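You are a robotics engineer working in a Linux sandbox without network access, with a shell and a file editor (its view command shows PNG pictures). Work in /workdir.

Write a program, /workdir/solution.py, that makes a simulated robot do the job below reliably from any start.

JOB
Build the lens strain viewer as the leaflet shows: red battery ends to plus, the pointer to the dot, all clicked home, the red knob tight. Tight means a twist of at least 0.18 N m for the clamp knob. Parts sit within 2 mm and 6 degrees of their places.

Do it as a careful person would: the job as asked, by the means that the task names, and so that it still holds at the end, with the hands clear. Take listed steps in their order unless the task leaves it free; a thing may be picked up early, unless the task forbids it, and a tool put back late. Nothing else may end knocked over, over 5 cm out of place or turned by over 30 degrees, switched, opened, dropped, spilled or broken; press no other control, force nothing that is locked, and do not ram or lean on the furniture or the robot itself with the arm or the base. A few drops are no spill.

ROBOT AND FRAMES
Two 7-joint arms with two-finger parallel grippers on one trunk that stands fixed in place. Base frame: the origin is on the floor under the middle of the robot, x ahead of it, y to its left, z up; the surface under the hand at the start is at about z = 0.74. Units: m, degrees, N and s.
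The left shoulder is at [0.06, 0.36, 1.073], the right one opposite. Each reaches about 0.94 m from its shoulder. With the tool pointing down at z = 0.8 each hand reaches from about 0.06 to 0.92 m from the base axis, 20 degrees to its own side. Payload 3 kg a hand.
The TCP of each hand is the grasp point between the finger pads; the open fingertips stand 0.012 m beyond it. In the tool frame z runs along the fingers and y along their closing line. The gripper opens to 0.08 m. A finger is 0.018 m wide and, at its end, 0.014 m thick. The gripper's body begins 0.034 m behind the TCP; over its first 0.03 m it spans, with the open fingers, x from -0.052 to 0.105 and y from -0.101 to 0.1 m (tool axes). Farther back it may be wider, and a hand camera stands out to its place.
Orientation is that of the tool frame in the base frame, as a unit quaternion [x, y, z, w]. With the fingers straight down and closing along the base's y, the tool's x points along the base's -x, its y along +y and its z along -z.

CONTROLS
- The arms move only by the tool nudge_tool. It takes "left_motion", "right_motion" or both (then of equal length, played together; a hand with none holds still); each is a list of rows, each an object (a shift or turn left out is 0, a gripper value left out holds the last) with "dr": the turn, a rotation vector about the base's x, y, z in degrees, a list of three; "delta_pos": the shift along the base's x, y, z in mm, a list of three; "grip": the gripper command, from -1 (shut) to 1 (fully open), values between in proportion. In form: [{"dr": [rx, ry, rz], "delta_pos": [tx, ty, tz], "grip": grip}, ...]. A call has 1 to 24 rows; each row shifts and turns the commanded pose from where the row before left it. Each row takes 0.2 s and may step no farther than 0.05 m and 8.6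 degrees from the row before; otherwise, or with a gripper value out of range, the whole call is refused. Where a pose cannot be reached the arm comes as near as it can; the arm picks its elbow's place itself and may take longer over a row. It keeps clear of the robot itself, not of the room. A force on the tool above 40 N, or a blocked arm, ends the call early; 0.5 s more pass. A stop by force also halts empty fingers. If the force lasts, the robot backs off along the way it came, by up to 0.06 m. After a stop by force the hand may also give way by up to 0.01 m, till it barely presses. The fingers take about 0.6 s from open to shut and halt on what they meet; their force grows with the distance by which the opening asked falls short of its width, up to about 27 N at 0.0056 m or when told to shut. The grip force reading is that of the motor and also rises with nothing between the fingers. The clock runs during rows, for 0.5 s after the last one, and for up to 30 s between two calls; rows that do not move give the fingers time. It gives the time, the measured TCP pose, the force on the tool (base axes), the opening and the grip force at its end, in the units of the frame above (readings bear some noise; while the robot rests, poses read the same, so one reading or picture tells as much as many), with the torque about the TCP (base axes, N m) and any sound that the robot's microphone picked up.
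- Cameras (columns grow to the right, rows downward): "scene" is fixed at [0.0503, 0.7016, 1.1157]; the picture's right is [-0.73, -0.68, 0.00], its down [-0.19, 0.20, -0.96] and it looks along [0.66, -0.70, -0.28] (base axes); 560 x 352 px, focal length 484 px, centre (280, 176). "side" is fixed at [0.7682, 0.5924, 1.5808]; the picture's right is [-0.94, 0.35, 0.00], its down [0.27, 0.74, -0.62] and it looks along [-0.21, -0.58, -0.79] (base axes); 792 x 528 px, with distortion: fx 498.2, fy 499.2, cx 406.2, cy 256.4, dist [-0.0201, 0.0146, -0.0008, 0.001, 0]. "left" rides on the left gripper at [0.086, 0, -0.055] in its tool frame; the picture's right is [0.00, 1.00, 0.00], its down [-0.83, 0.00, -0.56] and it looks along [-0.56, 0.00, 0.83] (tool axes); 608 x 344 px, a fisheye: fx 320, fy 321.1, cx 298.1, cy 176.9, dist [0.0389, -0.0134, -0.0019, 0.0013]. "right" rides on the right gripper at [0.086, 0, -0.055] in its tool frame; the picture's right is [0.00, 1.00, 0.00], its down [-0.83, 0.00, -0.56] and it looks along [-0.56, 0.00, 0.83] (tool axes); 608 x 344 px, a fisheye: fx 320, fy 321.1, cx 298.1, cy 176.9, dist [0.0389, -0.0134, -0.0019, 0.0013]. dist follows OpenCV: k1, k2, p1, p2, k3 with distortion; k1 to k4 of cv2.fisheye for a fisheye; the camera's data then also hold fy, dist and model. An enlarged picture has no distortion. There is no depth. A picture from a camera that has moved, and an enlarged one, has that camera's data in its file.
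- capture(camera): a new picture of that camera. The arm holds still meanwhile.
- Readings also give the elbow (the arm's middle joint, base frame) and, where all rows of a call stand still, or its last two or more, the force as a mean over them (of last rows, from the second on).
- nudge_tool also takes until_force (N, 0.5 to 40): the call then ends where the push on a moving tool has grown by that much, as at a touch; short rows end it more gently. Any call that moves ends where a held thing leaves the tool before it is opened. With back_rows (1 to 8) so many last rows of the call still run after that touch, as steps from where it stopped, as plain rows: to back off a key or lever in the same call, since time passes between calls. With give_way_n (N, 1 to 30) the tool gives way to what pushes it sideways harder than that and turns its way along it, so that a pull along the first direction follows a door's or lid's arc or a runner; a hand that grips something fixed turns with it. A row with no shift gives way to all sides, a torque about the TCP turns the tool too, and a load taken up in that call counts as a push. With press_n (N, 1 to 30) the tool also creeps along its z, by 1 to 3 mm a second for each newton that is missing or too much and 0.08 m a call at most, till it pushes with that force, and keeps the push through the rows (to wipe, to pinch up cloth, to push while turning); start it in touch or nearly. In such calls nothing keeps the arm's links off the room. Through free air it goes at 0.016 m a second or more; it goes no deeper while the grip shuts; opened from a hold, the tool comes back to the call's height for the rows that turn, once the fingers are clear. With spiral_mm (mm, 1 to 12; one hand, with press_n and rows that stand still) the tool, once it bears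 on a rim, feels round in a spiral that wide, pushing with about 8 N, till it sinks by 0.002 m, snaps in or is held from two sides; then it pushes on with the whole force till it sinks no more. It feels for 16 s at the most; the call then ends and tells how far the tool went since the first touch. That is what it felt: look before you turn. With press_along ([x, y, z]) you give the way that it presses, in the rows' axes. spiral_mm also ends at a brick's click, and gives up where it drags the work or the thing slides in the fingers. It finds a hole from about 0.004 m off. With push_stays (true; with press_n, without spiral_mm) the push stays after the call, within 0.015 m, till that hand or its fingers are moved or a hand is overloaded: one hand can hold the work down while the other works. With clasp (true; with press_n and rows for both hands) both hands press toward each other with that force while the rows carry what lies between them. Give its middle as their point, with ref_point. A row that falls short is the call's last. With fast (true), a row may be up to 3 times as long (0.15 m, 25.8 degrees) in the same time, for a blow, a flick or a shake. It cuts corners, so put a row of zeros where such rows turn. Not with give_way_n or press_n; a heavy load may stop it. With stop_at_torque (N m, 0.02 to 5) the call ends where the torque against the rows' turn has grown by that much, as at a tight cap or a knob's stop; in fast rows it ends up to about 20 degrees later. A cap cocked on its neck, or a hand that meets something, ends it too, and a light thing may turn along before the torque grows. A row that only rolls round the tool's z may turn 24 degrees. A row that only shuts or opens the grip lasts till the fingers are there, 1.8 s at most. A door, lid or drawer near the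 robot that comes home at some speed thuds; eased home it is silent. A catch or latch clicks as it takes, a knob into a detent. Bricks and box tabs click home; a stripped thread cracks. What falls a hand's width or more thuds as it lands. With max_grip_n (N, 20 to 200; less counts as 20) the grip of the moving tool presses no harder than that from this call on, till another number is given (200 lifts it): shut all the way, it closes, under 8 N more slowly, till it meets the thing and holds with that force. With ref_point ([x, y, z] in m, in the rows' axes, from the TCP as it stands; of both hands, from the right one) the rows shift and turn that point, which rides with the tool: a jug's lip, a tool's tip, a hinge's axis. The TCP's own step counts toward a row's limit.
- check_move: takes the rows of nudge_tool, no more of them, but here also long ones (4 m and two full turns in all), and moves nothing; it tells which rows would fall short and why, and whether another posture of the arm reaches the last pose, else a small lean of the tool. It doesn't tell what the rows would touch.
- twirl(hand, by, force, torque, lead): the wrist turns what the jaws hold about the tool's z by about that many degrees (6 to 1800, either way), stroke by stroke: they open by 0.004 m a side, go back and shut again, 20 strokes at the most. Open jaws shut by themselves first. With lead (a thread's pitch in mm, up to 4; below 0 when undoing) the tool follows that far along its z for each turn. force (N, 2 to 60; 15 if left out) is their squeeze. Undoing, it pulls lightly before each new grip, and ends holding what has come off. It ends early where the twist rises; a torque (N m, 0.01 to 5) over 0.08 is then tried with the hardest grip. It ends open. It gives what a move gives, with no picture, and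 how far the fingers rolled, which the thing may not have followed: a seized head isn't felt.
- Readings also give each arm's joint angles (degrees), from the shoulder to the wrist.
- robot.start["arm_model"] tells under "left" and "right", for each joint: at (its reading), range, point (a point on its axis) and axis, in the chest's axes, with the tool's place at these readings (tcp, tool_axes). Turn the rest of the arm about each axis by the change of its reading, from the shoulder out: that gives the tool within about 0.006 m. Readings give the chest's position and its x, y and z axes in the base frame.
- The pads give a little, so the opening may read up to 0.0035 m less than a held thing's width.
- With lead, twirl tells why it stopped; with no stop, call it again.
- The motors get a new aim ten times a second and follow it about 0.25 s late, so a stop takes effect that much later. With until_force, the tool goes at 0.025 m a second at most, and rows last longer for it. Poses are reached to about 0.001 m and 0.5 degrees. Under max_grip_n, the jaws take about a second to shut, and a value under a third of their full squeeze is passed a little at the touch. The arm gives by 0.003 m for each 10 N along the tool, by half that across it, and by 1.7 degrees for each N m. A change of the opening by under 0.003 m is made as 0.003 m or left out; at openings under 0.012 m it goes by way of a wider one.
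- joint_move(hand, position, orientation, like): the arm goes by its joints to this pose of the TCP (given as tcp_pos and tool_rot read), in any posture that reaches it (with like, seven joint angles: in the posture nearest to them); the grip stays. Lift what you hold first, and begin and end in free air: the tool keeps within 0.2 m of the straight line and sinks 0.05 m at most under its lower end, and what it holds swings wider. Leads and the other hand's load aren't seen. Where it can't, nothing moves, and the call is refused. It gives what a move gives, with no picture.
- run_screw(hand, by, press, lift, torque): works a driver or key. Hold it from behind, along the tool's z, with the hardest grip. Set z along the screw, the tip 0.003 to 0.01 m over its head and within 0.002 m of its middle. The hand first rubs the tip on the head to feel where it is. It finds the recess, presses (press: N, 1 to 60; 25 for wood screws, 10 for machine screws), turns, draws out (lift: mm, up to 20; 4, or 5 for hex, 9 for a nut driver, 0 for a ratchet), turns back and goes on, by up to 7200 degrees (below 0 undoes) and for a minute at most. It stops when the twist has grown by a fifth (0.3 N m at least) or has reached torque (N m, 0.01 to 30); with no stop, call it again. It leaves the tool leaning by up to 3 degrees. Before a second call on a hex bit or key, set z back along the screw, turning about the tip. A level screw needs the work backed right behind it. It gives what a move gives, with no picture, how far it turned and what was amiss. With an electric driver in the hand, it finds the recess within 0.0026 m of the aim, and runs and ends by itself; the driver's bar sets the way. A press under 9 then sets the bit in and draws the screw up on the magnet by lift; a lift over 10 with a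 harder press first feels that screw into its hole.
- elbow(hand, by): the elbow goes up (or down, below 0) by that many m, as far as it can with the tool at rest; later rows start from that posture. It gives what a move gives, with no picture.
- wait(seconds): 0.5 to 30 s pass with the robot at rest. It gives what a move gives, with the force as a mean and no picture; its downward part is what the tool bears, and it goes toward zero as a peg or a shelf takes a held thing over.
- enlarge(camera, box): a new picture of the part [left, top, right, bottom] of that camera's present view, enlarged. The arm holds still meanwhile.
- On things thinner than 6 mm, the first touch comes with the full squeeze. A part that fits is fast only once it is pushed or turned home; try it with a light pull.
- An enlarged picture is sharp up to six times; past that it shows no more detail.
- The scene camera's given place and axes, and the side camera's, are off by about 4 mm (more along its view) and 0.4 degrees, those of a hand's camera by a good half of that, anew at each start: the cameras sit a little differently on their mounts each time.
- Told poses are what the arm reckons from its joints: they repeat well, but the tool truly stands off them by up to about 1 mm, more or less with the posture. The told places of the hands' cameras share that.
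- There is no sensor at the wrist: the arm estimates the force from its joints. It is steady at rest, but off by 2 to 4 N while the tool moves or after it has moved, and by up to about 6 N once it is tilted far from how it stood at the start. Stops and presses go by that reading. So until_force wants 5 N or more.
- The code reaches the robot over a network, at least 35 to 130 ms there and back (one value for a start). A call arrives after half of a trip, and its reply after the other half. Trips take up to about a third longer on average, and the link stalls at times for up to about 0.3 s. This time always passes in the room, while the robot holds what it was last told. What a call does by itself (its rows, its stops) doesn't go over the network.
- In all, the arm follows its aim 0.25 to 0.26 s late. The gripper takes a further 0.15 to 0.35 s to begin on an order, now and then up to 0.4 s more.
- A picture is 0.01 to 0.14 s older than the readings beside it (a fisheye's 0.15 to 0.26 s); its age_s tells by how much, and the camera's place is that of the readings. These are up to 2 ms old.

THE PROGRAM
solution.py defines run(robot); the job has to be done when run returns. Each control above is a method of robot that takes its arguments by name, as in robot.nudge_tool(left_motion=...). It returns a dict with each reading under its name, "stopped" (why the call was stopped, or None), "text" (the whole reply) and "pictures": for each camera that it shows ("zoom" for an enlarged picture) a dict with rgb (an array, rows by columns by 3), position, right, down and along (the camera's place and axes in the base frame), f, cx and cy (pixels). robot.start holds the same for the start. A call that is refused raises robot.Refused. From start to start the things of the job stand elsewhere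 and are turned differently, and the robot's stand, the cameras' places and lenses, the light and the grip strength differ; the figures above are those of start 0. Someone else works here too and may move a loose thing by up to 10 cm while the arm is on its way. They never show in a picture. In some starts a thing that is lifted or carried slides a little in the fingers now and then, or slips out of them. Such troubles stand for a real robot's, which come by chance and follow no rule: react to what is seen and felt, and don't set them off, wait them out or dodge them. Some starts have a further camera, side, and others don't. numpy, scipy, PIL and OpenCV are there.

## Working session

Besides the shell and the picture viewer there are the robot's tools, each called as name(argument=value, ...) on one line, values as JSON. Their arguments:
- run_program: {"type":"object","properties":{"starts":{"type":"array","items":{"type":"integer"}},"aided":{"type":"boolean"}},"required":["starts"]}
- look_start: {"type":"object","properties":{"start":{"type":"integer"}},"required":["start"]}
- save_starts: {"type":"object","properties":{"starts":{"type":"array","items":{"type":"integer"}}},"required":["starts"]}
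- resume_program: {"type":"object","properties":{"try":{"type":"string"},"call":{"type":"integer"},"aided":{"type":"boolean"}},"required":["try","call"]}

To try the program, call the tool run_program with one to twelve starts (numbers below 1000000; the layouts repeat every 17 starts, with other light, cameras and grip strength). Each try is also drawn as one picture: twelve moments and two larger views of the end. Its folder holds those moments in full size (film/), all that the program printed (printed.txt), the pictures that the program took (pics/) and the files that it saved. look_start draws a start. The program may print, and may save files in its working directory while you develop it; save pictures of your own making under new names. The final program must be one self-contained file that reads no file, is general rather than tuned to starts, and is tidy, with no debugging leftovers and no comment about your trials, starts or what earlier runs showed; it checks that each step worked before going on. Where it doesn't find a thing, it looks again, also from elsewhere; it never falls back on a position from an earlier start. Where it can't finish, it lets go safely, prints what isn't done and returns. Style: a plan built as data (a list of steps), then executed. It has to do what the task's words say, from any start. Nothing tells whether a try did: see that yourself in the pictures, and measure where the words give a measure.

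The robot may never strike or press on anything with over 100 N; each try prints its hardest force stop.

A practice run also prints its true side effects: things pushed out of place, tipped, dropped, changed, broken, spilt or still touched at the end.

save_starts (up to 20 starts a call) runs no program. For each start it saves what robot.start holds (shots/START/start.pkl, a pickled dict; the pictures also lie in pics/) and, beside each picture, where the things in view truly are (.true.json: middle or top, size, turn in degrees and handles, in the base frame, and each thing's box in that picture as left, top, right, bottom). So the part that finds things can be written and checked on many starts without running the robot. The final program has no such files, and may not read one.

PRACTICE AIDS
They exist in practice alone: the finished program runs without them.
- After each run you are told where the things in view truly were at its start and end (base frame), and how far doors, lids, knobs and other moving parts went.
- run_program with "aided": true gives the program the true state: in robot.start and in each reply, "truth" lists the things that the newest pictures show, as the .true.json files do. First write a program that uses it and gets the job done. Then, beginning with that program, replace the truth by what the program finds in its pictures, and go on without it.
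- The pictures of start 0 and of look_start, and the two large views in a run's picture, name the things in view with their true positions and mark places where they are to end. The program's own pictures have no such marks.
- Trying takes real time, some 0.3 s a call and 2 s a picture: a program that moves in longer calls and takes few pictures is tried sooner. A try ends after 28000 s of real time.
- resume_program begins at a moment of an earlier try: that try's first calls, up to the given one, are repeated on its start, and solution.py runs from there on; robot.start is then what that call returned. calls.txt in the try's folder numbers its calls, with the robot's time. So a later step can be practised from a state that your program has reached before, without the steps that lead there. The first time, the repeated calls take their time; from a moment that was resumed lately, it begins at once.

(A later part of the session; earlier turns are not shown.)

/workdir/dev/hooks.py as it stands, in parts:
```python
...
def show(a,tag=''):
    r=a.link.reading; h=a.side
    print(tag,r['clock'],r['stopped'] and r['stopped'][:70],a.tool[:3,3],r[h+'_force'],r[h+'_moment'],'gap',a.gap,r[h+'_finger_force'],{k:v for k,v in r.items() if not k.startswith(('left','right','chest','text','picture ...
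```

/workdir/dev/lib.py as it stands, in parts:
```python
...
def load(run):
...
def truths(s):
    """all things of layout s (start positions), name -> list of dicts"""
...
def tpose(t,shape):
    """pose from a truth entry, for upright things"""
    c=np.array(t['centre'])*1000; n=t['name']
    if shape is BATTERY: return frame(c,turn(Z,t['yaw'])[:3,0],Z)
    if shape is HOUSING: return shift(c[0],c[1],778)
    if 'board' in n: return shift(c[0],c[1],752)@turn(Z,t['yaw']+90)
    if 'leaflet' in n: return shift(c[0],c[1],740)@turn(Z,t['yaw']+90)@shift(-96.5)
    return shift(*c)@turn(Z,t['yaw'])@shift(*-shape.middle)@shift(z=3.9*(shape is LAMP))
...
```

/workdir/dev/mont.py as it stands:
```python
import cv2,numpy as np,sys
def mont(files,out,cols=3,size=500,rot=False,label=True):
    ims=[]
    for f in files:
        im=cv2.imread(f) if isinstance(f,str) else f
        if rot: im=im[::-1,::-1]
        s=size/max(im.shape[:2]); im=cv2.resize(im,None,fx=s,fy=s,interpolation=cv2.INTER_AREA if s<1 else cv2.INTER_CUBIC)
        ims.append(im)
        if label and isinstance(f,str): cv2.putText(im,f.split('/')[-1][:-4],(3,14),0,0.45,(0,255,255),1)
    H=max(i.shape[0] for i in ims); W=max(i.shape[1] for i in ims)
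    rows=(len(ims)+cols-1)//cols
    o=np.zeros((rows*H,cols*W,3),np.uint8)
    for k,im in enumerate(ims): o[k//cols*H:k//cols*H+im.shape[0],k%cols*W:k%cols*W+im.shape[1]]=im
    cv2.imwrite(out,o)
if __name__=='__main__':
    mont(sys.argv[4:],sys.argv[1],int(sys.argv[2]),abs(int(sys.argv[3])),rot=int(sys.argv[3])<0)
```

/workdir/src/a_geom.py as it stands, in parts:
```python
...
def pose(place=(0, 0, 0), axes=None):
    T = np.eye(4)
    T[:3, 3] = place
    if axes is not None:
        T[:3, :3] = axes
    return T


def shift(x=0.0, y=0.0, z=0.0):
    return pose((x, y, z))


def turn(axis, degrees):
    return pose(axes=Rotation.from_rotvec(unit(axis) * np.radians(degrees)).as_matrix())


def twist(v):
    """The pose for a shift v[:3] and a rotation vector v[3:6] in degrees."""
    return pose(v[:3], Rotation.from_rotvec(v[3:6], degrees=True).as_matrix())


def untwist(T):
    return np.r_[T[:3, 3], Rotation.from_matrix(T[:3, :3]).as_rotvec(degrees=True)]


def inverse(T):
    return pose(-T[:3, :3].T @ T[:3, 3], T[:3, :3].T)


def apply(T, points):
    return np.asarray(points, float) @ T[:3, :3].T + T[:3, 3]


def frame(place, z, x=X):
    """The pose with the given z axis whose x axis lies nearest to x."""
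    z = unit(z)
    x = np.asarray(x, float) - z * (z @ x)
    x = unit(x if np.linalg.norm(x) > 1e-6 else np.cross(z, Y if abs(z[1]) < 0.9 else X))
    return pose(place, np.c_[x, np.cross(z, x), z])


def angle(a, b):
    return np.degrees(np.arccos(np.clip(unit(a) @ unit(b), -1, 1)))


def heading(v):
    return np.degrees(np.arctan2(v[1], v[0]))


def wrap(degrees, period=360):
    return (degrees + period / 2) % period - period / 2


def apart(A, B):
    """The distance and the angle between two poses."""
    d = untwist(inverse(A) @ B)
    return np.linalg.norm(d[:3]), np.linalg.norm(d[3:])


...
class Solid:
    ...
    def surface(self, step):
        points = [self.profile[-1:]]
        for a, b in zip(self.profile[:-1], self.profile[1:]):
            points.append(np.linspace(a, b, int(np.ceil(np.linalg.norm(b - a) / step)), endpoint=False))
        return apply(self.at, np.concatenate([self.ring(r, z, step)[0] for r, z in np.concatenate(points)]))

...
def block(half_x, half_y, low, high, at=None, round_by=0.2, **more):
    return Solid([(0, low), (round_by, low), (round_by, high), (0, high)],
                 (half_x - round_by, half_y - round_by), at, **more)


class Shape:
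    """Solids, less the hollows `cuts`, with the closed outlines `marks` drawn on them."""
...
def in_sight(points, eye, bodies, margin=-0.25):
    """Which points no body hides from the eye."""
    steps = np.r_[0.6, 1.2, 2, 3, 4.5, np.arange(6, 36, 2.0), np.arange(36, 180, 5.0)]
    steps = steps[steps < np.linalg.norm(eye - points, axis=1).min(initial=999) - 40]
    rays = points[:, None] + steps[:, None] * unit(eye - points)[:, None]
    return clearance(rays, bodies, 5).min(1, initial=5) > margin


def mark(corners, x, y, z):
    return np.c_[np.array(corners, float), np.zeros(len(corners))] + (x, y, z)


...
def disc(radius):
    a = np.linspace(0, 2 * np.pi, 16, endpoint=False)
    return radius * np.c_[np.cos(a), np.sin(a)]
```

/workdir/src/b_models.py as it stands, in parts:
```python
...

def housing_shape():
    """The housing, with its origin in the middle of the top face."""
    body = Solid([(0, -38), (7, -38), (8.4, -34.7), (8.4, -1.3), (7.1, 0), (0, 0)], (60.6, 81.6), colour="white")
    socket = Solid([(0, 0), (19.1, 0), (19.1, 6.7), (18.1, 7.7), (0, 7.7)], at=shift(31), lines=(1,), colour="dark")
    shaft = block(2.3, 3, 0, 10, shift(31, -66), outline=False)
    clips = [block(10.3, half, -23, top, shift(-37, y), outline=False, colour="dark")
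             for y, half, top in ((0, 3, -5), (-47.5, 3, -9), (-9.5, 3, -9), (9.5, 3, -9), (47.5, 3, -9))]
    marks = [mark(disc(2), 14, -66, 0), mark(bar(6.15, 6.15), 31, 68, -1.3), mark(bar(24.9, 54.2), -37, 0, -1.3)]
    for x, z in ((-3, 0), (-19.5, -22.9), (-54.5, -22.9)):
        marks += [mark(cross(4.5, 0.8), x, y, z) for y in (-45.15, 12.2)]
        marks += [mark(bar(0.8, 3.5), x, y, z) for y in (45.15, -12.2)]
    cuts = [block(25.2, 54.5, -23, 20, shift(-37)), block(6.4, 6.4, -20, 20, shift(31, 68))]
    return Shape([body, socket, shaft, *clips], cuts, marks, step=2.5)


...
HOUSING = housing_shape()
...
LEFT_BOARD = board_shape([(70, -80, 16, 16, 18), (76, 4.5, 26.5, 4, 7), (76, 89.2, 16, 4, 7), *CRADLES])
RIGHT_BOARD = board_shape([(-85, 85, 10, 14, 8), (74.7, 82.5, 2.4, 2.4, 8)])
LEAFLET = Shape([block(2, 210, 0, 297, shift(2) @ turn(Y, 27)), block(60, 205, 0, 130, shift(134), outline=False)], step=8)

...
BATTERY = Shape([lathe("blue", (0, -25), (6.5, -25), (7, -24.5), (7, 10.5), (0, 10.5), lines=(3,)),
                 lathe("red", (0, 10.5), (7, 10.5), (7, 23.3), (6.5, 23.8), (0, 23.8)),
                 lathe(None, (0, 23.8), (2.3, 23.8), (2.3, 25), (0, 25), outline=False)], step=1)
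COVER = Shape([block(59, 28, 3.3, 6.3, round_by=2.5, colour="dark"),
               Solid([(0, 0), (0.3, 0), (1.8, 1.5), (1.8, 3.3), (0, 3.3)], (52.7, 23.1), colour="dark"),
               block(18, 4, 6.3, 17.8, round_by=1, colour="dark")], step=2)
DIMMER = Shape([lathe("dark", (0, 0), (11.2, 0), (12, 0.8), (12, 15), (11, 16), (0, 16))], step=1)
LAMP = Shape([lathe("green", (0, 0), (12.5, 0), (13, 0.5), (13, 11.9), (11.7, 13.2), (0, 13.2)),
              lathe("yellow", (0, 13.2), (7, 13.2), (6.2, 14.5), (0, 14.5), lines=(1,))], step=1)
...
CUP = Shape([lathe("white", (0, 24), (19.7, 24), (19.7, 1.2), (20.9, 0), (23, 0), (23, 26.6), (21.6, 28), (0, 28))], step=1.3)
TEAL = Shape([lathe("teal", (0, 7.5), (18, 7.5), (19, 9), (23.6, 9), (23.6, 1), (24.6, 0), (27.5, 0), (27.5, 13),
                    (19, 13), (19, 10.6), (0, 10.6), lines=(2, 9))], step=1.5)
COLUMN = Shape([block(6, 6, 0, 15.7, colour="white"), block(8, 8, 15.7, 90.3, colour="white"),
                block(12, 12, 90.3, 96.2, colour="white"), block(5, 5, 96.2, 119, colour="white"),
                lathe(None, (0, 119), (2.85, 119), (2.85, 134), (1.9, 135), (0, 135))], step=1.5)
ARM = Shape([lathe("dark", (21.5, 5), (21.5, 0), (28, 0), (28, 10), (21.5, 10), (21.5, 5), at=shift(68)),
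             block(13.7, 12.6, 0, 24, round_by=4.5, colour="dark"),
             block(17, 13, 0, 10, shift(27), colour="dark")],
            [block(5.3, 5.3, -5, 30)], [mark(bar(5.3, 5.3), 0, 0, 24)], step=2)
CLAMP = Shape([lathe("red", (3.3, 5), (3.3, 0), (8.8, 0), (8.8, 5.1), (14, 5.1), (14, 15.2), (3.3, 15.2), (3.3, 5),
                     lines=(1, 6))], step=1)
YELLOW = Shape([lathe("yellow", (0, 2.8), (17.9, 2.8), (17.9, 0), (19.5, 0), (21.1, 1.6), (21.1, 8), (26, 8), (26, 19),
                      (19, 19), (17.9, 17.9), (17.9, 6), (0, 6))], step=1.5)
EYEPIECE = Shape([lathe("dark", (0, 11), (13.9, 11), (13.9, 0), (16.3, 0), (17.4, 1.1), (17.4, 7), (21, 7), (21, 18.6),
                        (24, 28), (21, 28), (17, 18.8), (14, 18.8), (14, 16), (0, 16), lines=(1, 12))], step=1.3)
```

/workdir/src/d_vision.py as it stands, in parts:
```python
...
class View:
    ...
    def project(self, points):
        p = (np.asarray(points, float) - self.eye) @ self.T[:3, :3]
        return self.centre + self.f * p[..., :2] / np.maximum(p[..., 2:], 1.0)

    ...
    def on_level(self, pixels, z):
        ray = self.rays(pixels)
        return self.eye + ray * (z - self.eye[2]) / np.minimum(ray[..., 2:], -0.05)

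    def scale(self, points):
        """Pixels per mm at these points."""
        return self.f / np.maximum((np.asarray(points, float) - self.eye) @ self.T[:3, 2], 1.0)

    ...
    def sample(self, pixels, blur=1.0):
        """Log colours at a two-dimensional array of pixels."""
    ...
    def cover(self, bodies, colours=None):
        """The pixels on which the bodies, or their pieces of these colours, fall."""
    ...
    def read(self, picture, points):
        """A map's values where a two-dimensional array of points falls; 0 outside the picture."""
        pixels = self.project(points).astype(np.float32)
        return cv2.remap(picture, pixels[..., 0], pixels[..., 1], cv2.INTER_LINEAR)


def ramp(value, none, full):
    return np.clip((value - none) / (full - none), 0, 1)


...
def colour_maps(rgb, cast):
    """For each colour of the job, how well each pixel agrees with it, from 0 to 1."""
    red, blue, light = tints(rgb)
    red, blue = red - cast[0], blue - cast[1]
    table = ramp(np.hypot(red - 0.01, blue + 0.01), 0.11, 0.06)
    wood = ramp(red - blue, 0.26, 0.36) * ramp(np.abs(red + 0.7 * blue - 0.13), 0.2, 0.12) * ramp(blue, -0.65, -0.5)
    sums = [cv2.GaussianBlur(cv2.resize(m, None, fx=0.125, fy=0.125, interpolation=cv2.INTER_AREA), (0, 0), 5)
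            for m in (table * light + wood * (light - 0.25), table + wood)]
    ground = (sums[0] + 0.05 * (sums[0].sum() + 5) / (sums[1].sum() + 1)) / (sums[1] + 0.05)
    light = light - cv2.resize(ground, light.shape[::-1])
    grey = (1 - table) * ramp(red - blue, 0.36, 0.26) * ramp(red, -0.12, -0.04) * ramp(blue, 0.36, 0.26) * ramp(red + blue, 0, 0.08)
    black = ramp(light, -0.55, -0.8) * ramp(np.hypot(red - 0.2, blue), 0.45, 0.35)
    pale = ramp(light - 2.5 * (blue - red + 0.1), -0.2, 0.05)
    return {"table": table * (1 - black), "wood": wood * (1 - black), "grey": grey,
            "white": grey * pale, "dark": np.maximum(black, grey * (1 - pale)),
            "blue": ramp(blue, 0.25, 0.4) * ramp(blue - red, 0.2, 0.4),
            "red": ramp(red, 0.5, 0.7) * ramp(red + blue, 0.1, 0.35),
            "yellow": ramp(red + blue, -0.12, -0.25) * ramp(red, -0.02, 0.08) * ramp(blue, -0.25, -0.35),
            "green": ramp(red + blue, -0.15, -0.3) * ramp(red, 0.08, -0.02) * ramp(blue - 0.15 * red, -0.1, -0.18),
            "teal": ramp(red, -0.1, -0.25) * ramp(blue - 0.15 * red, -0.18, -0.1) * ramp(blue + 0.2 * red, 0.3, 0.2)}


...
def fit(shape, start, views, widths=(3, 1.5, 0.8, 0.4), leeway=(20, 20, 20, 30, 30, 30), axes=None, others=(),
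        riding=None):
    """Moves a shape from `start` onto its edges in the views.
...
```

View /workdir/pics/m.png

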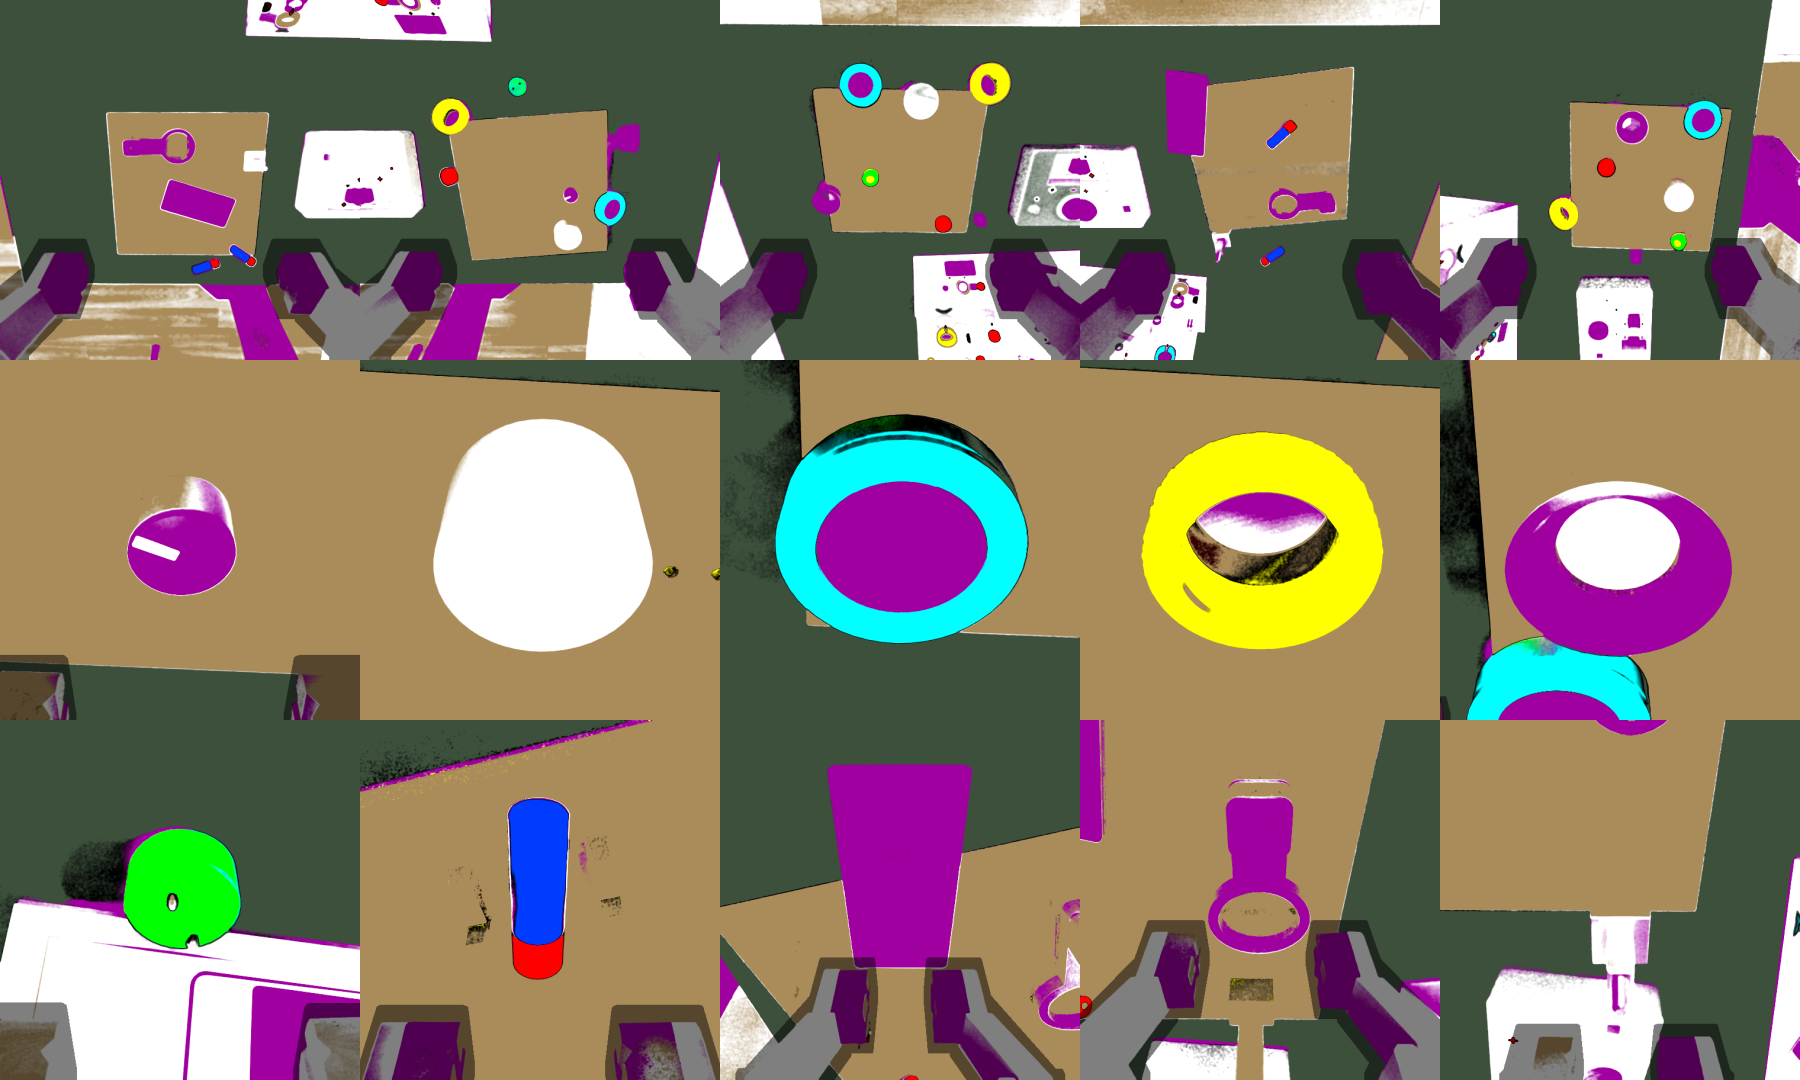

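```bash
cd /workdir && python - <<'E'
s=open('/workdir/src/d_vision.py').read()
s=s.replace('''    table = ramp(np.hypot(red - 0.01, blue + 0.01), 0.11, 0.06)
''','''    glare = ramp(light, 5.35, 5.45)
    table = ramp(np.hypot(red - 0.01, blue + 0.01), 0.11, 0.06) * (1 - glare)
''')
s=s.replace("(0, 0), 5)","(0, 0), 9)")
s=s.replace('''    grey = (1 - table) * ramp(red - blue, 0.36, 0.26) * ramp(red, -0.12, -0.04) * ramp(blue, 0.36, 0.26) * ramp(red + blue, 0, 0.08)
    black = ramp(light, -0.55, -0.8) * ramp(np.hypot(red - 0.2, blue), 0.45, 0.35)
    pale = ramp(light - 2.5 * (blue - red + 0.1), -0.2, 0.05)
    return {"table": table * (1 - black), "wood": wood * (1 - black), "grey": grey,''','''    grey = ramp(red, -0.12, -0.04) * ramp(blue, 0.36, 0.26) * ramp(red + blue, 0, 0.08)
    grey = (1 - table) * ramp(red - blue, 0.36, 0.26) * np.maximum(grey, glare)
    black = ramp(light + 0.3 * table, -0.35, -0.65) * ramp(np.hypot(red - 0.2, blue + 0.05), 0.42, 0.32)
    pale = np.maximum(ramp(light - 2.5 * (blue - red + 0.1), -0.15, 0.1), glare)
    return {"table": table * (1 - black), "wood": wood * ramp(light, -0.5, -0.2), "grey": grey,''')
open('/workdir/src/d_vision.py','w').write(s)
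E
cat > src/e_kinds.py <<'E'


# ---------------------------------------------------------------- what is known of each part beforehand

def facings(count):
    """Poses whose z axes cover the sphere, the upright ones first, each with a level y axis."""
    k = np.arange(count) + 0.5
    tilts, yaws = np.degrees(np.arccos(1 - 2 * k / count)), 137.508 * k
    return [np.eye(4), turn(Y, 180)] + [turn(Z, yaw) @ turn(Y, tilt) for yaw, tilt in zip(yaws, tilts)]


def lying(period, leans, step=8):
    """Poses of a flat or long thing, at any heading."""
    return [turn(Z, yaw) @ lean for lean in leans for yaw in np.arange(0, period, step)]


Grip = namedtuple("Grip", "T width lean cost final")  # the tool in the part's frame; `final` grips may build it in


def grips_across(width, holds, spins, ahead=0, final=0, points=((0, 0),)):
    """Grips that close across the part's z axis.

    `holds` lists, best first, a height on the part and where along the pads that height comes to lie.
    The tool leans about its closing line by any angle, counted from `ahead`.
    """
    return [Grip(shift(*point, height) @ turn(Z, spin) @ turn(Y, 180 + ahead + lean) @ shift(z=-depth), width, lean,
                 rank + 3 * far, rank < final and not far)
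            for rank, (height, depth) in enumerate(holds) for far, point in enumerate(points)
            for spin in spins for lean in range(-180, 180, 6)]


@dataclass
class Kind:
    name: str
    shape: Shape
    poses: list            # how it may lie, for the search in the pictures
    grips: list
    round: bool = True     # whether its outline is the same all round its z axis
    period: float = 0      # the turn about z after which it fits its seat again; 0 for any
    hollows: tuple = ()    # (x, z, radius) of openings, through which anything may show

    @property
    def colours(self):
        return {solid.colour for solid in self.shape.solids} - {None}


ANY_WAY, ALL_ROUND = facings(150), range(0, 360, 15)
FLAT = [np.eye(4), turn(X, 20), turn(X, -20), turn(Y, 12), turn(Y, -12), turn(X, 180)]
KINDS = {kind.name: kind for kind in (
    Kind("battery", BATTERY, lying(180, [turn(Y, tilt) for tilt in (90, 72, 108, 55, 125)]) + [np.eye(4)],
         grips_across(14, [(0, 7.5), (4, 7.5), (-4, 7.5), (10, 7.5), (-10, 7.5), (18, 7.5), (-18, 7.5)], ALL_ROUND, 90, 3)),
    Kind("cover", COVER, lying(180, FLAT, 6), grips_across(8, [(13.5, 6)], (0, 180), final=1), False, 180),
    Kind("dimmer knob", DIMMER, ANY_WAY, grips_across(24, [(9, 6), (11, 8), (7, 9)], ALL_ROUND, final=2), period=360),
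    Kind("lamp", LAMP, ANY_WAY, grips_across(26, [(8, 6), (9, 8), (5, 8)], ALL_ROUND, final=2), period=180),
    Kind("diffuser cup", CUP, ANY_WAY, grips_across(46, [(16, 6), (20, 8), (10, 8)], ALL_ROUND, final=2)),
    Kind("teal ring", TEAL, ANY_WAY, grips_across(55, [(8, 6), (9, 8), (4, 8)], ALL_ROUND, final=2),
         hollows=((0, 13, 20), (0, 0, 21))),
    Kind("column", COLUMN, lying(360, [turn(Y, 88)], 5), grips_across(10, [(105, 6)], range(0, 360, 90), final=1), False, 90),
    Kind("filter arm", ARM, lying(360, FLAT[:3] + FLAT[5:]), grips_across(25, [(17, 6)], (0, 180), final=1), False, 360,
         ((68, 0, 22), (68, 10, 22))),
    Kind("clamp knob", CLAMP, ANY_WAY, grips_across(28, [(10, 6), (11, 8), (7, 8)], ALL_ROUND, final=2)),
    Kind("yellow ring", YELLOW, ANY_WAY, grips_across(52, [(15.5, 6), (15, 8), (11, 8)], ALL_ROUND, final=2),
         hollows=((0, 19, 18), (0, 0, 18))),
    Kind("eyepiece", EYEPIECE, ANY_WAY, grips_across(48, [(27.5, 3), (27, 8), (20, 8)], ALL_ROUND, final=2),
         hollows=((0, 19, 15), (0, 0, 14))))}
E
cat > src/f_find.py <<'E'


# ---------------------------------------------------------------- finding things in pictures

def grid(xs, ys, zs):
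    return np.stack(np.meshgrid(xs, ys, zs, indexing="ij"), -1).reshape(-1, 3)


def outline(half_x, half_y, z, count=6):
    """Points on a level rectangle."""
    points = grid(np.linspace(-half_x, half_x, count), np.linspace(-half_y, half_y, count), [z])
    return points[(np.abs(points[:, :2]) > (half_x - 1, half_y - 1)).any(1)]


def sweep(views, probes, around, spans, turned):
    """Seeks the level pose near `around` at which the probes, (colour, sign, points), agree best with the views."""
    def agreement(places, yaw):
        total = 0
        for colour, sign, points in probes:
            points = places[:, None] + apply(turn(Z, yaw), points)
            hits = sum(view.read((2 * view.colours()[colour] - 1) * view.colours()["seen"], points) for view in views)
            seen = sum(view.read(view.colours()["seen"], points) for view in views)
            total = total + sign * (hits / (seen + 0.2)).mean(1)
        return total / len(probes)

    place, yaw = around[:3, 3], heading(around[:3, 0])
    for spans, turned, step, turn_step in ((spans, turned, 10, 6), ((9, 9), 6, 2, 1.5)):
        places = place + grid(*(np.arange(-span, span + 1, step) for span in spans), [0])
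        yaws = yaw + np.arange(-turned, turned + 0.1, turn_step)
        scores = np.array([agreement(places, each) for each in yaws])
        k, j = np.unravel_index(scores.argmax(), scores.shape)
        place, yaw = places[j], yaws[k]
    return shift(*place) @ turn(Z, yaw), scores.max()


def likeness(view, kind, bodies, site=None):
    """A map that is 1 on the part's colours, -1 on the ground, and 0 where known bodies leave the matter open."""
    maps = view.colours()
    own = np.max([maps[colour] for colour in kind.colours], 0)
    ground = np.max([maps[colour] for colour in {"table", "wood", "white"} - kind.colours], 0)
    blind = view.cover(bodies, kind.colours | {"print"})
    if site is not None:
        around = site + np.r_[outline(kind.shape.reach / 2, kind.shape.reach / 2, 0, 3), np.zeros((1, 3))]
        standing = [body for body in bodies if body[0] not in (LEFT_BOARD, RIGHT_BOARD)]
        blind |= view.cover([body for body in standing if not in_sight(around, view.eye, [body], -2).all()])
    seen = maps["seen"] * (1 - cv2.dilate(blind, np.ones((5, 5), np.uint8)))
    return (own - ground) * seen, seen


def sites(views, kind, bodies, area, count=4):
    """The places within a polygon of the table where most of the part's colour lies."""
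    low, step = area.min(0) - 20, 3
    xs, ys = (np.arange(a, b, step) for a, b in zip(low, area.max(0) + 20))
    ground = grid(xs, ys, [TABLE_HEIGHT + 20]).reshape(len(xs), len(ys), 3)
    own, seen = 0, 0
    for view in views:
        like, open_to_view = likeness(view, kind, bodies)
        own, seen = own + view.read(np.maximum(like, 0), ground), seen + view.read(open_to_view, ground)
    inside = cv2.fillConvexPoly(np.zeros(own.shape, np.uint8), ((area - low) / step)[:, ::-1].astype(np.int32), 1)
    own = (own / (seen + 0.5)) ** 2 * cv2.dilate(inside, np.ones((7, 7), np.uint8))
    spread = kind.shape.reach / 2 / step
    density = cv2.GaussianBlur(own, (0, 0), spread) - 0.7 * cv2.GaussianBlur(own, (0, 0), 2 * spread)
    peaks = (density == cv2.dilate(density, np.ones((7, 7), np.uint8))) & (density > 0.01)
    return ground[peaks][np.argsort(-density[peaks])[:count]]


class Window:
    """A view's likeness map round a site, redrawn on a plane that faces the camera, to try outlines on."""

    def __init__(self, view, kind, bodies, site, leeway):
        self.kind, self.eye, self.plane = kind, view.eye, frame(site, site - view.eye)
        self.pitch = kind.shape.reach / 22
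        self.half, self.slack = 30, int(np.ceil(1.5 * leeway / self.pitch))
        ticks = np.arange(-self.half - self.slack, self.half + self.slack + 1) * self.pitch
        points = apply(self.plane, grid(ticks, ticks, [0])).reshape(len(ticks), len(ticks), 3).swapaxes(0, 1)
        like, seen = likeness(view, kind, bodies, site)
        blur = max(0.4 * self.pitch * view.scale(site), 0.5)
        self.like = view.read(cv2.GaussianBlur(like, (0, 0), blur), points)
        self.weight = view.read(seen, points)[self.slack:-self.slack, self.slack:-self.slack].mean()

    def draw(self, canvas, points, value):
        p, eye = apply(inverse(self.plane), points), apply(inverse(self.plane), self.eye)
        pixels = p[:, :2] * eye[2] / (eye[2] - p[:, 2:]) / self.pitch + self.half
        cv2.fillConvexPoly(canvas, cv2.convexHull((pixels * 8).astype(np.int32)), value, cv2.LINE_8, 3)

    def scores(self, T, shifts):
        """How well the part's outline at the pose fits, for each shift of that pose."""
        body = np.zeros((2 * self.half + 1,) * 2, np.float32)
        for colour, piece in self.kind.shape.pieces:
            if colour:
                self.draw(body, apply(T, piece), 1)
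        body = cv2.blur(body, (2, 2), anchor=(0, 0)) * cv2.blur(body, (2, 2))
        template = 2 * body - cv2.dilate(body, np.ones((7, 7), np.uint8))
        for x, z, radius in self.kind.hollows:
            middle = apply(T, (x, 0, z))
            if ((self.eye - middle) @ T[:3, 2] > 0) == (z > 0):
                self.draw(template, apply(T, mark(disc(radius), x, 0, z)), 0)
        match = cv2.matchTemplate(self.like, template, cv2.TM_CCORR) / np.abs(template).sum()
        at = (shifts @ self.plane[:3, :2] / self.pitch + self.slack).astype(np.float32)
        return cv2.remap(match, at[None, :, 0], at[None, :, 1], cv2.INTER_LINEAR)[0]


def outlines_at(site, views, kind, bodies, leeway=14):
    """The poses near a site at which the part's outline fits the views, best first, with their scores."""
    windows = [Window(view, kind, bodies, site, leeway) for view in views if view.holds(view.project(site))]
    windows = sorted((w for w in windows if w.weight > 0.3), key=lambda w: -w.weight)[:4]
    if not windows:
        return []
    weight = max(sum(w.weight for w in windows), 1.2)

    def best(axes, shifts):
        T = shift(*site) @ axes @ shift(*-kind.shape.middle)
        lowest = min(apply(T, piece)[:, 2].min() for _, piece in kind.shape.pieces) + shifts[:, 2]
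        scores = sum(w.scores(T, shifts) for w in windows) / weight - 0.03 * np.maximum(TABLE_HEIGHT - 1 - lowest, 0)
        return scores.max(), axes, shifts[scores.argmax()]

    ticks = np.arange(-leeway, leeway + 1, 2.0)
    everywhere = grid(ticks, ticks, ticks)
    found = sorted((best(axes, everywhere) for axes in kind.poses), key=lambda f: -f[0])
    chosen = []
    for score, axes, by in found:
        alike = [angle(axes[:3, 2], other[:3, 2]) if kind.round else apart(axes, other)[1] for _, other, _ in chosen]
        if min(alike, default=180) > 30 and score > found[0][0] - 0.12 and len(chosen) < 4:
            chosen.append((score, axes, by))
    near, refined = grid(*[np.arange(-3, 3.1, 0.75)] * 3), []
    for _, axes, by in chosen:
        turns = grid((-6, 0, 6), (-6, 0, 6), [0] if kind.round else (-3, 0, 3))
        score, axes, by = max((best(axes @ twist(np.r_[0, 0, 0, v]), by + near) for v in turns), key=lambda f: f[0])
        refined.append((shift(*site + by) @ axes @ shift(*-kind.shape.middle), score))
    return sorted(refined, key=lambda f: -f[1])


def stripe(views, T, z, bodies):
    """The heading and the contrast of the brightest radial stripe on a face of the dimmer knob; None if not in sight."""
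    headings = np.arange(0, 360, 2.0)
    spokes = np.stack([apply(turn(Z, a), grid(np.arange(3, 9.5), [0], [z])) for a in headings])
    middle, out = apply(T, (0, 0, z)), T[:3, 2] * (1 if z else -1)
    views = [view for view in views if angle(view.eye - middle, out) < 75 and view.holds(view.project(middle), 20)
             and in_sight(middle[None] + out, view.eye, bodies + view.hand)[0]]
    if not views:
        return None
    light = np.mean([view.sample(view.project(apply(T, spokes))).mean(2) for view in views], 0)
    light = np.quantile(light - np.median(light, 0), 0.3, axis=1)
    weights = np.maximum(light - 0.5 * light.max(), 0) * (np.abs(wrap(headings - headings[light.argmax()])) < 30)
    return np.degrees(np.angle(weights @ np.exp(1j * np.radians(headings)))), light.max()


def paintwork(views, kind, T, bodies):
    """From -1 to 1, how well the colours on the part agree with the end of it that the pose has on top."""
    if kind.shape is DIMMER:
        faces = [(sign, stripe(views, T, z, bodies)) for sign, z in ((1, 16), (-1, 0))]
        return np.clip(sum(sign * (2 * ramp(face[1], 0.08, 0.2) - 1) for sign, face in faces if face), -1, 1)
    votes = [0.0]
    for solid in kind.shape.solids[:2] if len(kind.colours) > 1 else ():
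        other, = kind.colours - {solid.colour}
        points = apply(T, solid.surface(2))
        for view in views:
            shown = points[in_sight(points, view.eye, [(kind.shape, T), *bodies, *view.hand], -0.1)]
            if len(shown) > 8:
                votes.append(view.read(view.colours()[solid.colour] - 3 * view.colours()[other], shown[None]).mean())
    return np.clip(np.mean(votes), -1, 1)


def settle(views, kind, starts, bodies, widths=(2.5, 1.5, 0.8, 0.5)):
    """Fits the part from each start, also end over end where it is round, and keeps the best."""
    over = shift(*kind.shape.middle) @ turn(Y, 180) @ shift(*-kind.shape.middle)
    starts = list(starts) + [T @ over for T in starts if kind.round]
    matches = [fit(kind.shape, T, views, widths, (6, 6, 6, 10, 10, 10), others=bodies) for T in starts]
    most = max(abs(match.surplus) for match in matches) + 1e-6
    best = max(matches, key=lambda m: m.surplus / most + 0.4 * paintwork(views, kind, m.T, bodies))
    pointer = stripe(views, best.T, 16, bodies) if kind.shape is DIMMER else None
    return best._replace(T=best.T @ turn(Z, pointer[0])) if pointer else best


def seek(views, kind, bodies, places):
    """The best fit of the part at any of the places, or None."""
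    rated = []
    for site in places:
        outlines = outlines_at(site, views, kind, bodies)
        if outlines and outlines[0][1] > 0.25:
            match = settle(views, kind, [T for T, _ in outlines], bodies)
            rated.append((outlines[0][1] + match.share, match))
            if rated[-1][0] > 1.45:
                break
    score, match = max(rated, key=lambda r: r[0], default=(0, None))
    return match if score > 0.9 else None


HOUSING_PROBES = [("white", 1, outline(61, 80, 0)), ("white", -1, outline(86, 107, -38))]
BOARD_PROBES = [("wood", 1, outline(116, 116, 0, 8)), ("wood", -1, outline(137, 137, -12, 8))]
LEAFLET_PROBES = [("grey", 1, apply(turn(Y, 27), grid([0], np.linspace(-200, 200, 11), (8, 40)))),
                  ("table", 1, grid([-12], np.linspace(-200, 200, 11), [0])),
                  ("grey", 1, apply(turn(Y, 27), grid([0], (-203, 203), (8, 25, 45)))),
                  ("table", 1, grid((-5, 5), (-222, 222), [0]))]


def find_housing(views):
    T, score = sweep(views, HOUSING_PROBES, shift(600, 0, TABLE_HEIGHT + 38), (220, 220), 90)
    matches = [fit(HOUSING, T @ turn(Z, a), views, (5, 3, 1.5, 0.8), (9, 9, 4, 1, 1, 5)) for a in (0, 180)]
    best = max(matches, key=lambda match: match.share)
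    return best.T if score > 0.4 and best.share > 0.4 else None


def find_board(views, shape, around):
    T, score = sweep(views, BOARD_PROBES, around, (130, 130), 42)
    return fit(shape, T, views, (3, 1.5, 0.8), (9, 9, 0.1, 0.01, 0.01, 5)).T if score > 0.4 else None


def find_leaflet(views, around):
    T, score = sweep(views, LEAFLET_PROBES, around, (120, 220), 36)
    return T if score > 0.3 else None


def table_outline(views):
    """The convex outline of as much of the green table as the views show."""
    corners = []
    for view in views:
        green = cv2.erode(np.uint8(view.colours()["table"] * view.colours()["seen"] > 0.7), np.ones((9, 9), np.uint8))
        patches, _ = cv2.findContours(green, cv2.RETR_EXTERNAL, cv2.CHAIN_APPROX_SIMPLE)
        corners += [view.on_level(p[:, 0], TABLE_HEIGHT)[:, :2] for p in patches if cv2.contourArea(p) > 8000]
    return cv2.convexHull(np.concatenate(corners).astype(np.float32))[:, 0]
E
python - <<'E'
s=open('/workdir/src/b_models.py').read()
s=s.replace("def housing_shape():","TABLE_HEIGHT = 740.0\n\n\ndef housing_shape():",1)
s=s.replace("LEAFLET = Shape([block(2, 210, 0, 297, shift(2) @ turn(Y, 27)), block(60, 205, 0, 130, shift(134), outline=False)], step=8)",'''LEAFLET = Shape([block(3, 214, -3, 300, shift(2) @ turn(Y, 27), colour="print"),
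                 block(60, 205, 0, 130, shift(134), colour="print")], step=8)''')
open('/workdir/src/b_models.py','w').write(s)
E
cat > dev/ft.py <<'E'
from lib import *
import time
NM={'battery':'battery','cover':'battery cover','dimmer knob':'dimmer knob','lamp':'lamp module','diffuser cup':'diffuser cup','teal ring':'teal filter ring','column':'square column','filter arm':'filter arm','clamp knob':'clamp knob','yellow ring':'yellow filter ring','eyepiece':'eyepiece'}
def err(kind,T,TT):
    c=apply(T,kind.shape.middle-[0,0,3.9*(kind.shape is LAMP)])
    t=min(TT[NM[kind.name]],key=lambda t:np.linalg.norm(np.array(t['centre'])*1000-c))
    tilt=angle(T[:3,2],Z); tilt=abs(90-tilt) if kind.shape is BATTERY else tilt
    x=T[:3,2] if kind.shape is BATTERY else T[:3,0]
    return np.linalg.norm(np.array(t['centre'])*1000-c),tilt,t['tilt'],wrap(heading(x)-t['yaw'])
if __name__=='__main__':
  for s in map(int,sys.argv[1:]):
    V=load('01[23]_start%d'%s); TT=truths(s); t0=time.time()
    H=find_housing([v for v in V if v.tag=='first']); out=[f'{s} H {untwist(inverse(tpose(TT["viewer housing"][0],HOUSING))@H)[[0,1,2,5]].round(1)}']
    B=[(HOUSING,H)]; S={side:[v for v in V if v.side==side and v.tag=='survey'] for side in('left','right')}
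    for side,sh,sg in(('left',LEFT_BOARD,1),('right',RIGHT_BOARD,-1)):
        T=find_board(S[side],sh,H@shift(-35,280*sg,-26)); B.append((sh,T)); out.append(str(untwist(inverse(tpose(TT[side+' strain viewer parts board'][0],sh))@T)[[0,1,5]].round(1)))
    T=find_leaflet(V,H@shift(200,0,-38)); B.append((LEAFLET,T)); out.append('leaf '+str(untwist(inverse(tpose(TT['strain viewer leaflet'][0],LEAFLET))@T)[[0,1,5]].round(1)))
    area=table_outline(V); print(*out,(area.min(0)-H[:2,3]).round(),(area.max(0)-H[:2,3]).round(),'%.1fs'%(time.time()-t0)); out=[]
    m=fit(COLUMN,B[1][1]@shift(70,-80,2.3),S['left'],(2,1,.6),(1,1,1,.5,.5,1),others=B); B.append((COLUMN,m.T)); out.append('col %.2f'%m.share)
    for name in ('filter arm','cover','battery','battery','eyepiece','teal ring','yellow ring','diffuser cup','clamp knob','lamp','dimmer knob'):
        k=KINDS[name]; vs=S['left' if name in('filter arm','cover','battery') else 'right']
        m=seek(vs,k,B,sites(vs,k,B,area))
        if m is None: out.append(name+' MISSING'); continue
        B.append((k.shape,m.T)); e=err(k,m.T,TT); bad=e[0]>3 or abs(e[1]-e[2])>7 or (name in('battery','filter arm') and abs(e[3])>6)
        out.append(('**' if bad else '')+'%s %.1f %.0f/%d %.2f'%(name[:4],e[0],e[1],e[2],m.share)+(' y%.0f'%e[3] if name in('dimmer knob',) or bad else ''))
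    print('   ',' | '.join(out),'%.1fs'%(time.time()-t0),flush=True)
E
cd dev; export OMP_NUM_THREADS=1; (python ft.py 17 18 19 20 > /tmp/o1 2>&1 &); python ft.py 21 22 23 24 25 > /tmp/o2 2>&1; sleep 3; cat /tmp/o1 /tmp/o2
```

```text
Traceback (most recent call last):
  File "/workdir/dev/ft.py", line 13, in <module>
    H=find_housing([v for v in V if v.tag=='first']); out=[f'{s} H {untwist(inverse(tpose(TT["viewer housing"][0],HOUSING))@H)[[0,1,2,5]].round(1)}']
                                                                            ~~~~~~~~~~~~~~~~~~~~~~~~~~~~~~~~~~~~~~~~~~~~~~~^~
ValueError: matmul: Input operand 1 does not have enough dimensions (has 0, gufunc core with signature (n?,k),(k,m?)->(n?,m?) requires 1)
Traceback (most recent call last):
  File "/workdir/dev/ft.py", line 13, in <module>
    H=find_housing([v for v in V if v.tag=='first']); out=[f'{s} H {untwist(inverse(tpose(TT["viewer housing"][0],HOUSING))@H)[[0,1,2,5]].round(1)}']
                                                                            ~~~~~~~~~~~~~~~~~~~~~~~~~~~~~~~~~~~~~~~~~~~~~~~^~
ValueError: matmul: Input operand 1 does not have enough dimensions (has 0, gufunc core with signature (n?,k),(k,m?)->(n?,m?) requires 1)
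```

```bash
cd /workdir; ls; ls src dev runs; wc -l src/*.py dev/*.py
```

```text
dev
pics
runs
shots
solution.py
src
start0
dev:
arm0.py
ba.py
base.py
col.py
dims.py
ft.py
h.pkl
he.py
hfit.py
hfit2.py
hooks.py
lib.py
mk.sh
mont.py
pfit.py
pfit2.py
rig.py
t1.py
t2.py
t3.py
tools.py

runs:
002_start0
003_start0
004_start0
005_start0
006_start0
006_start13
007_start8
008_start8
009_start8
010_start2
011_start2
012_start17
012_start18
012_start19
012_start20
012_start21
012_start22
012_start23
012_start24
012_start25

src:
a_geom.py
b_models.py
c_hand.py
d_vision.py
e_kinds.py
f_find.py
g_arm.py
  252 src/a_geom.py
   68 src/b_models.py
   32 src/c_hand.py
  197 src/d_vision.py
   65 src/e_kinds.py
  221 src/f_find.py
  175 src/g_arm.py
   56 dev/arm0.py
   55 dev/ba.py
   58 dev/base.py
   40 dev/col.py
   33 dev/dims.py
   26 dev/ft.py
   18 dev/he.py
   24 dev/hfit.py
   12 dev/hfit2.py
   18 dev/hooks.py
   54 dev/lib.py
   16 dev/mont.py
   40 dev/pfit.py
   40 dev/pfit2.py
   35 dev/rig.py
   23 dev/t1.py
   38 dev/t2.py
   13 dev/t3.py
   22 dev/tools.py
 1631 total
```

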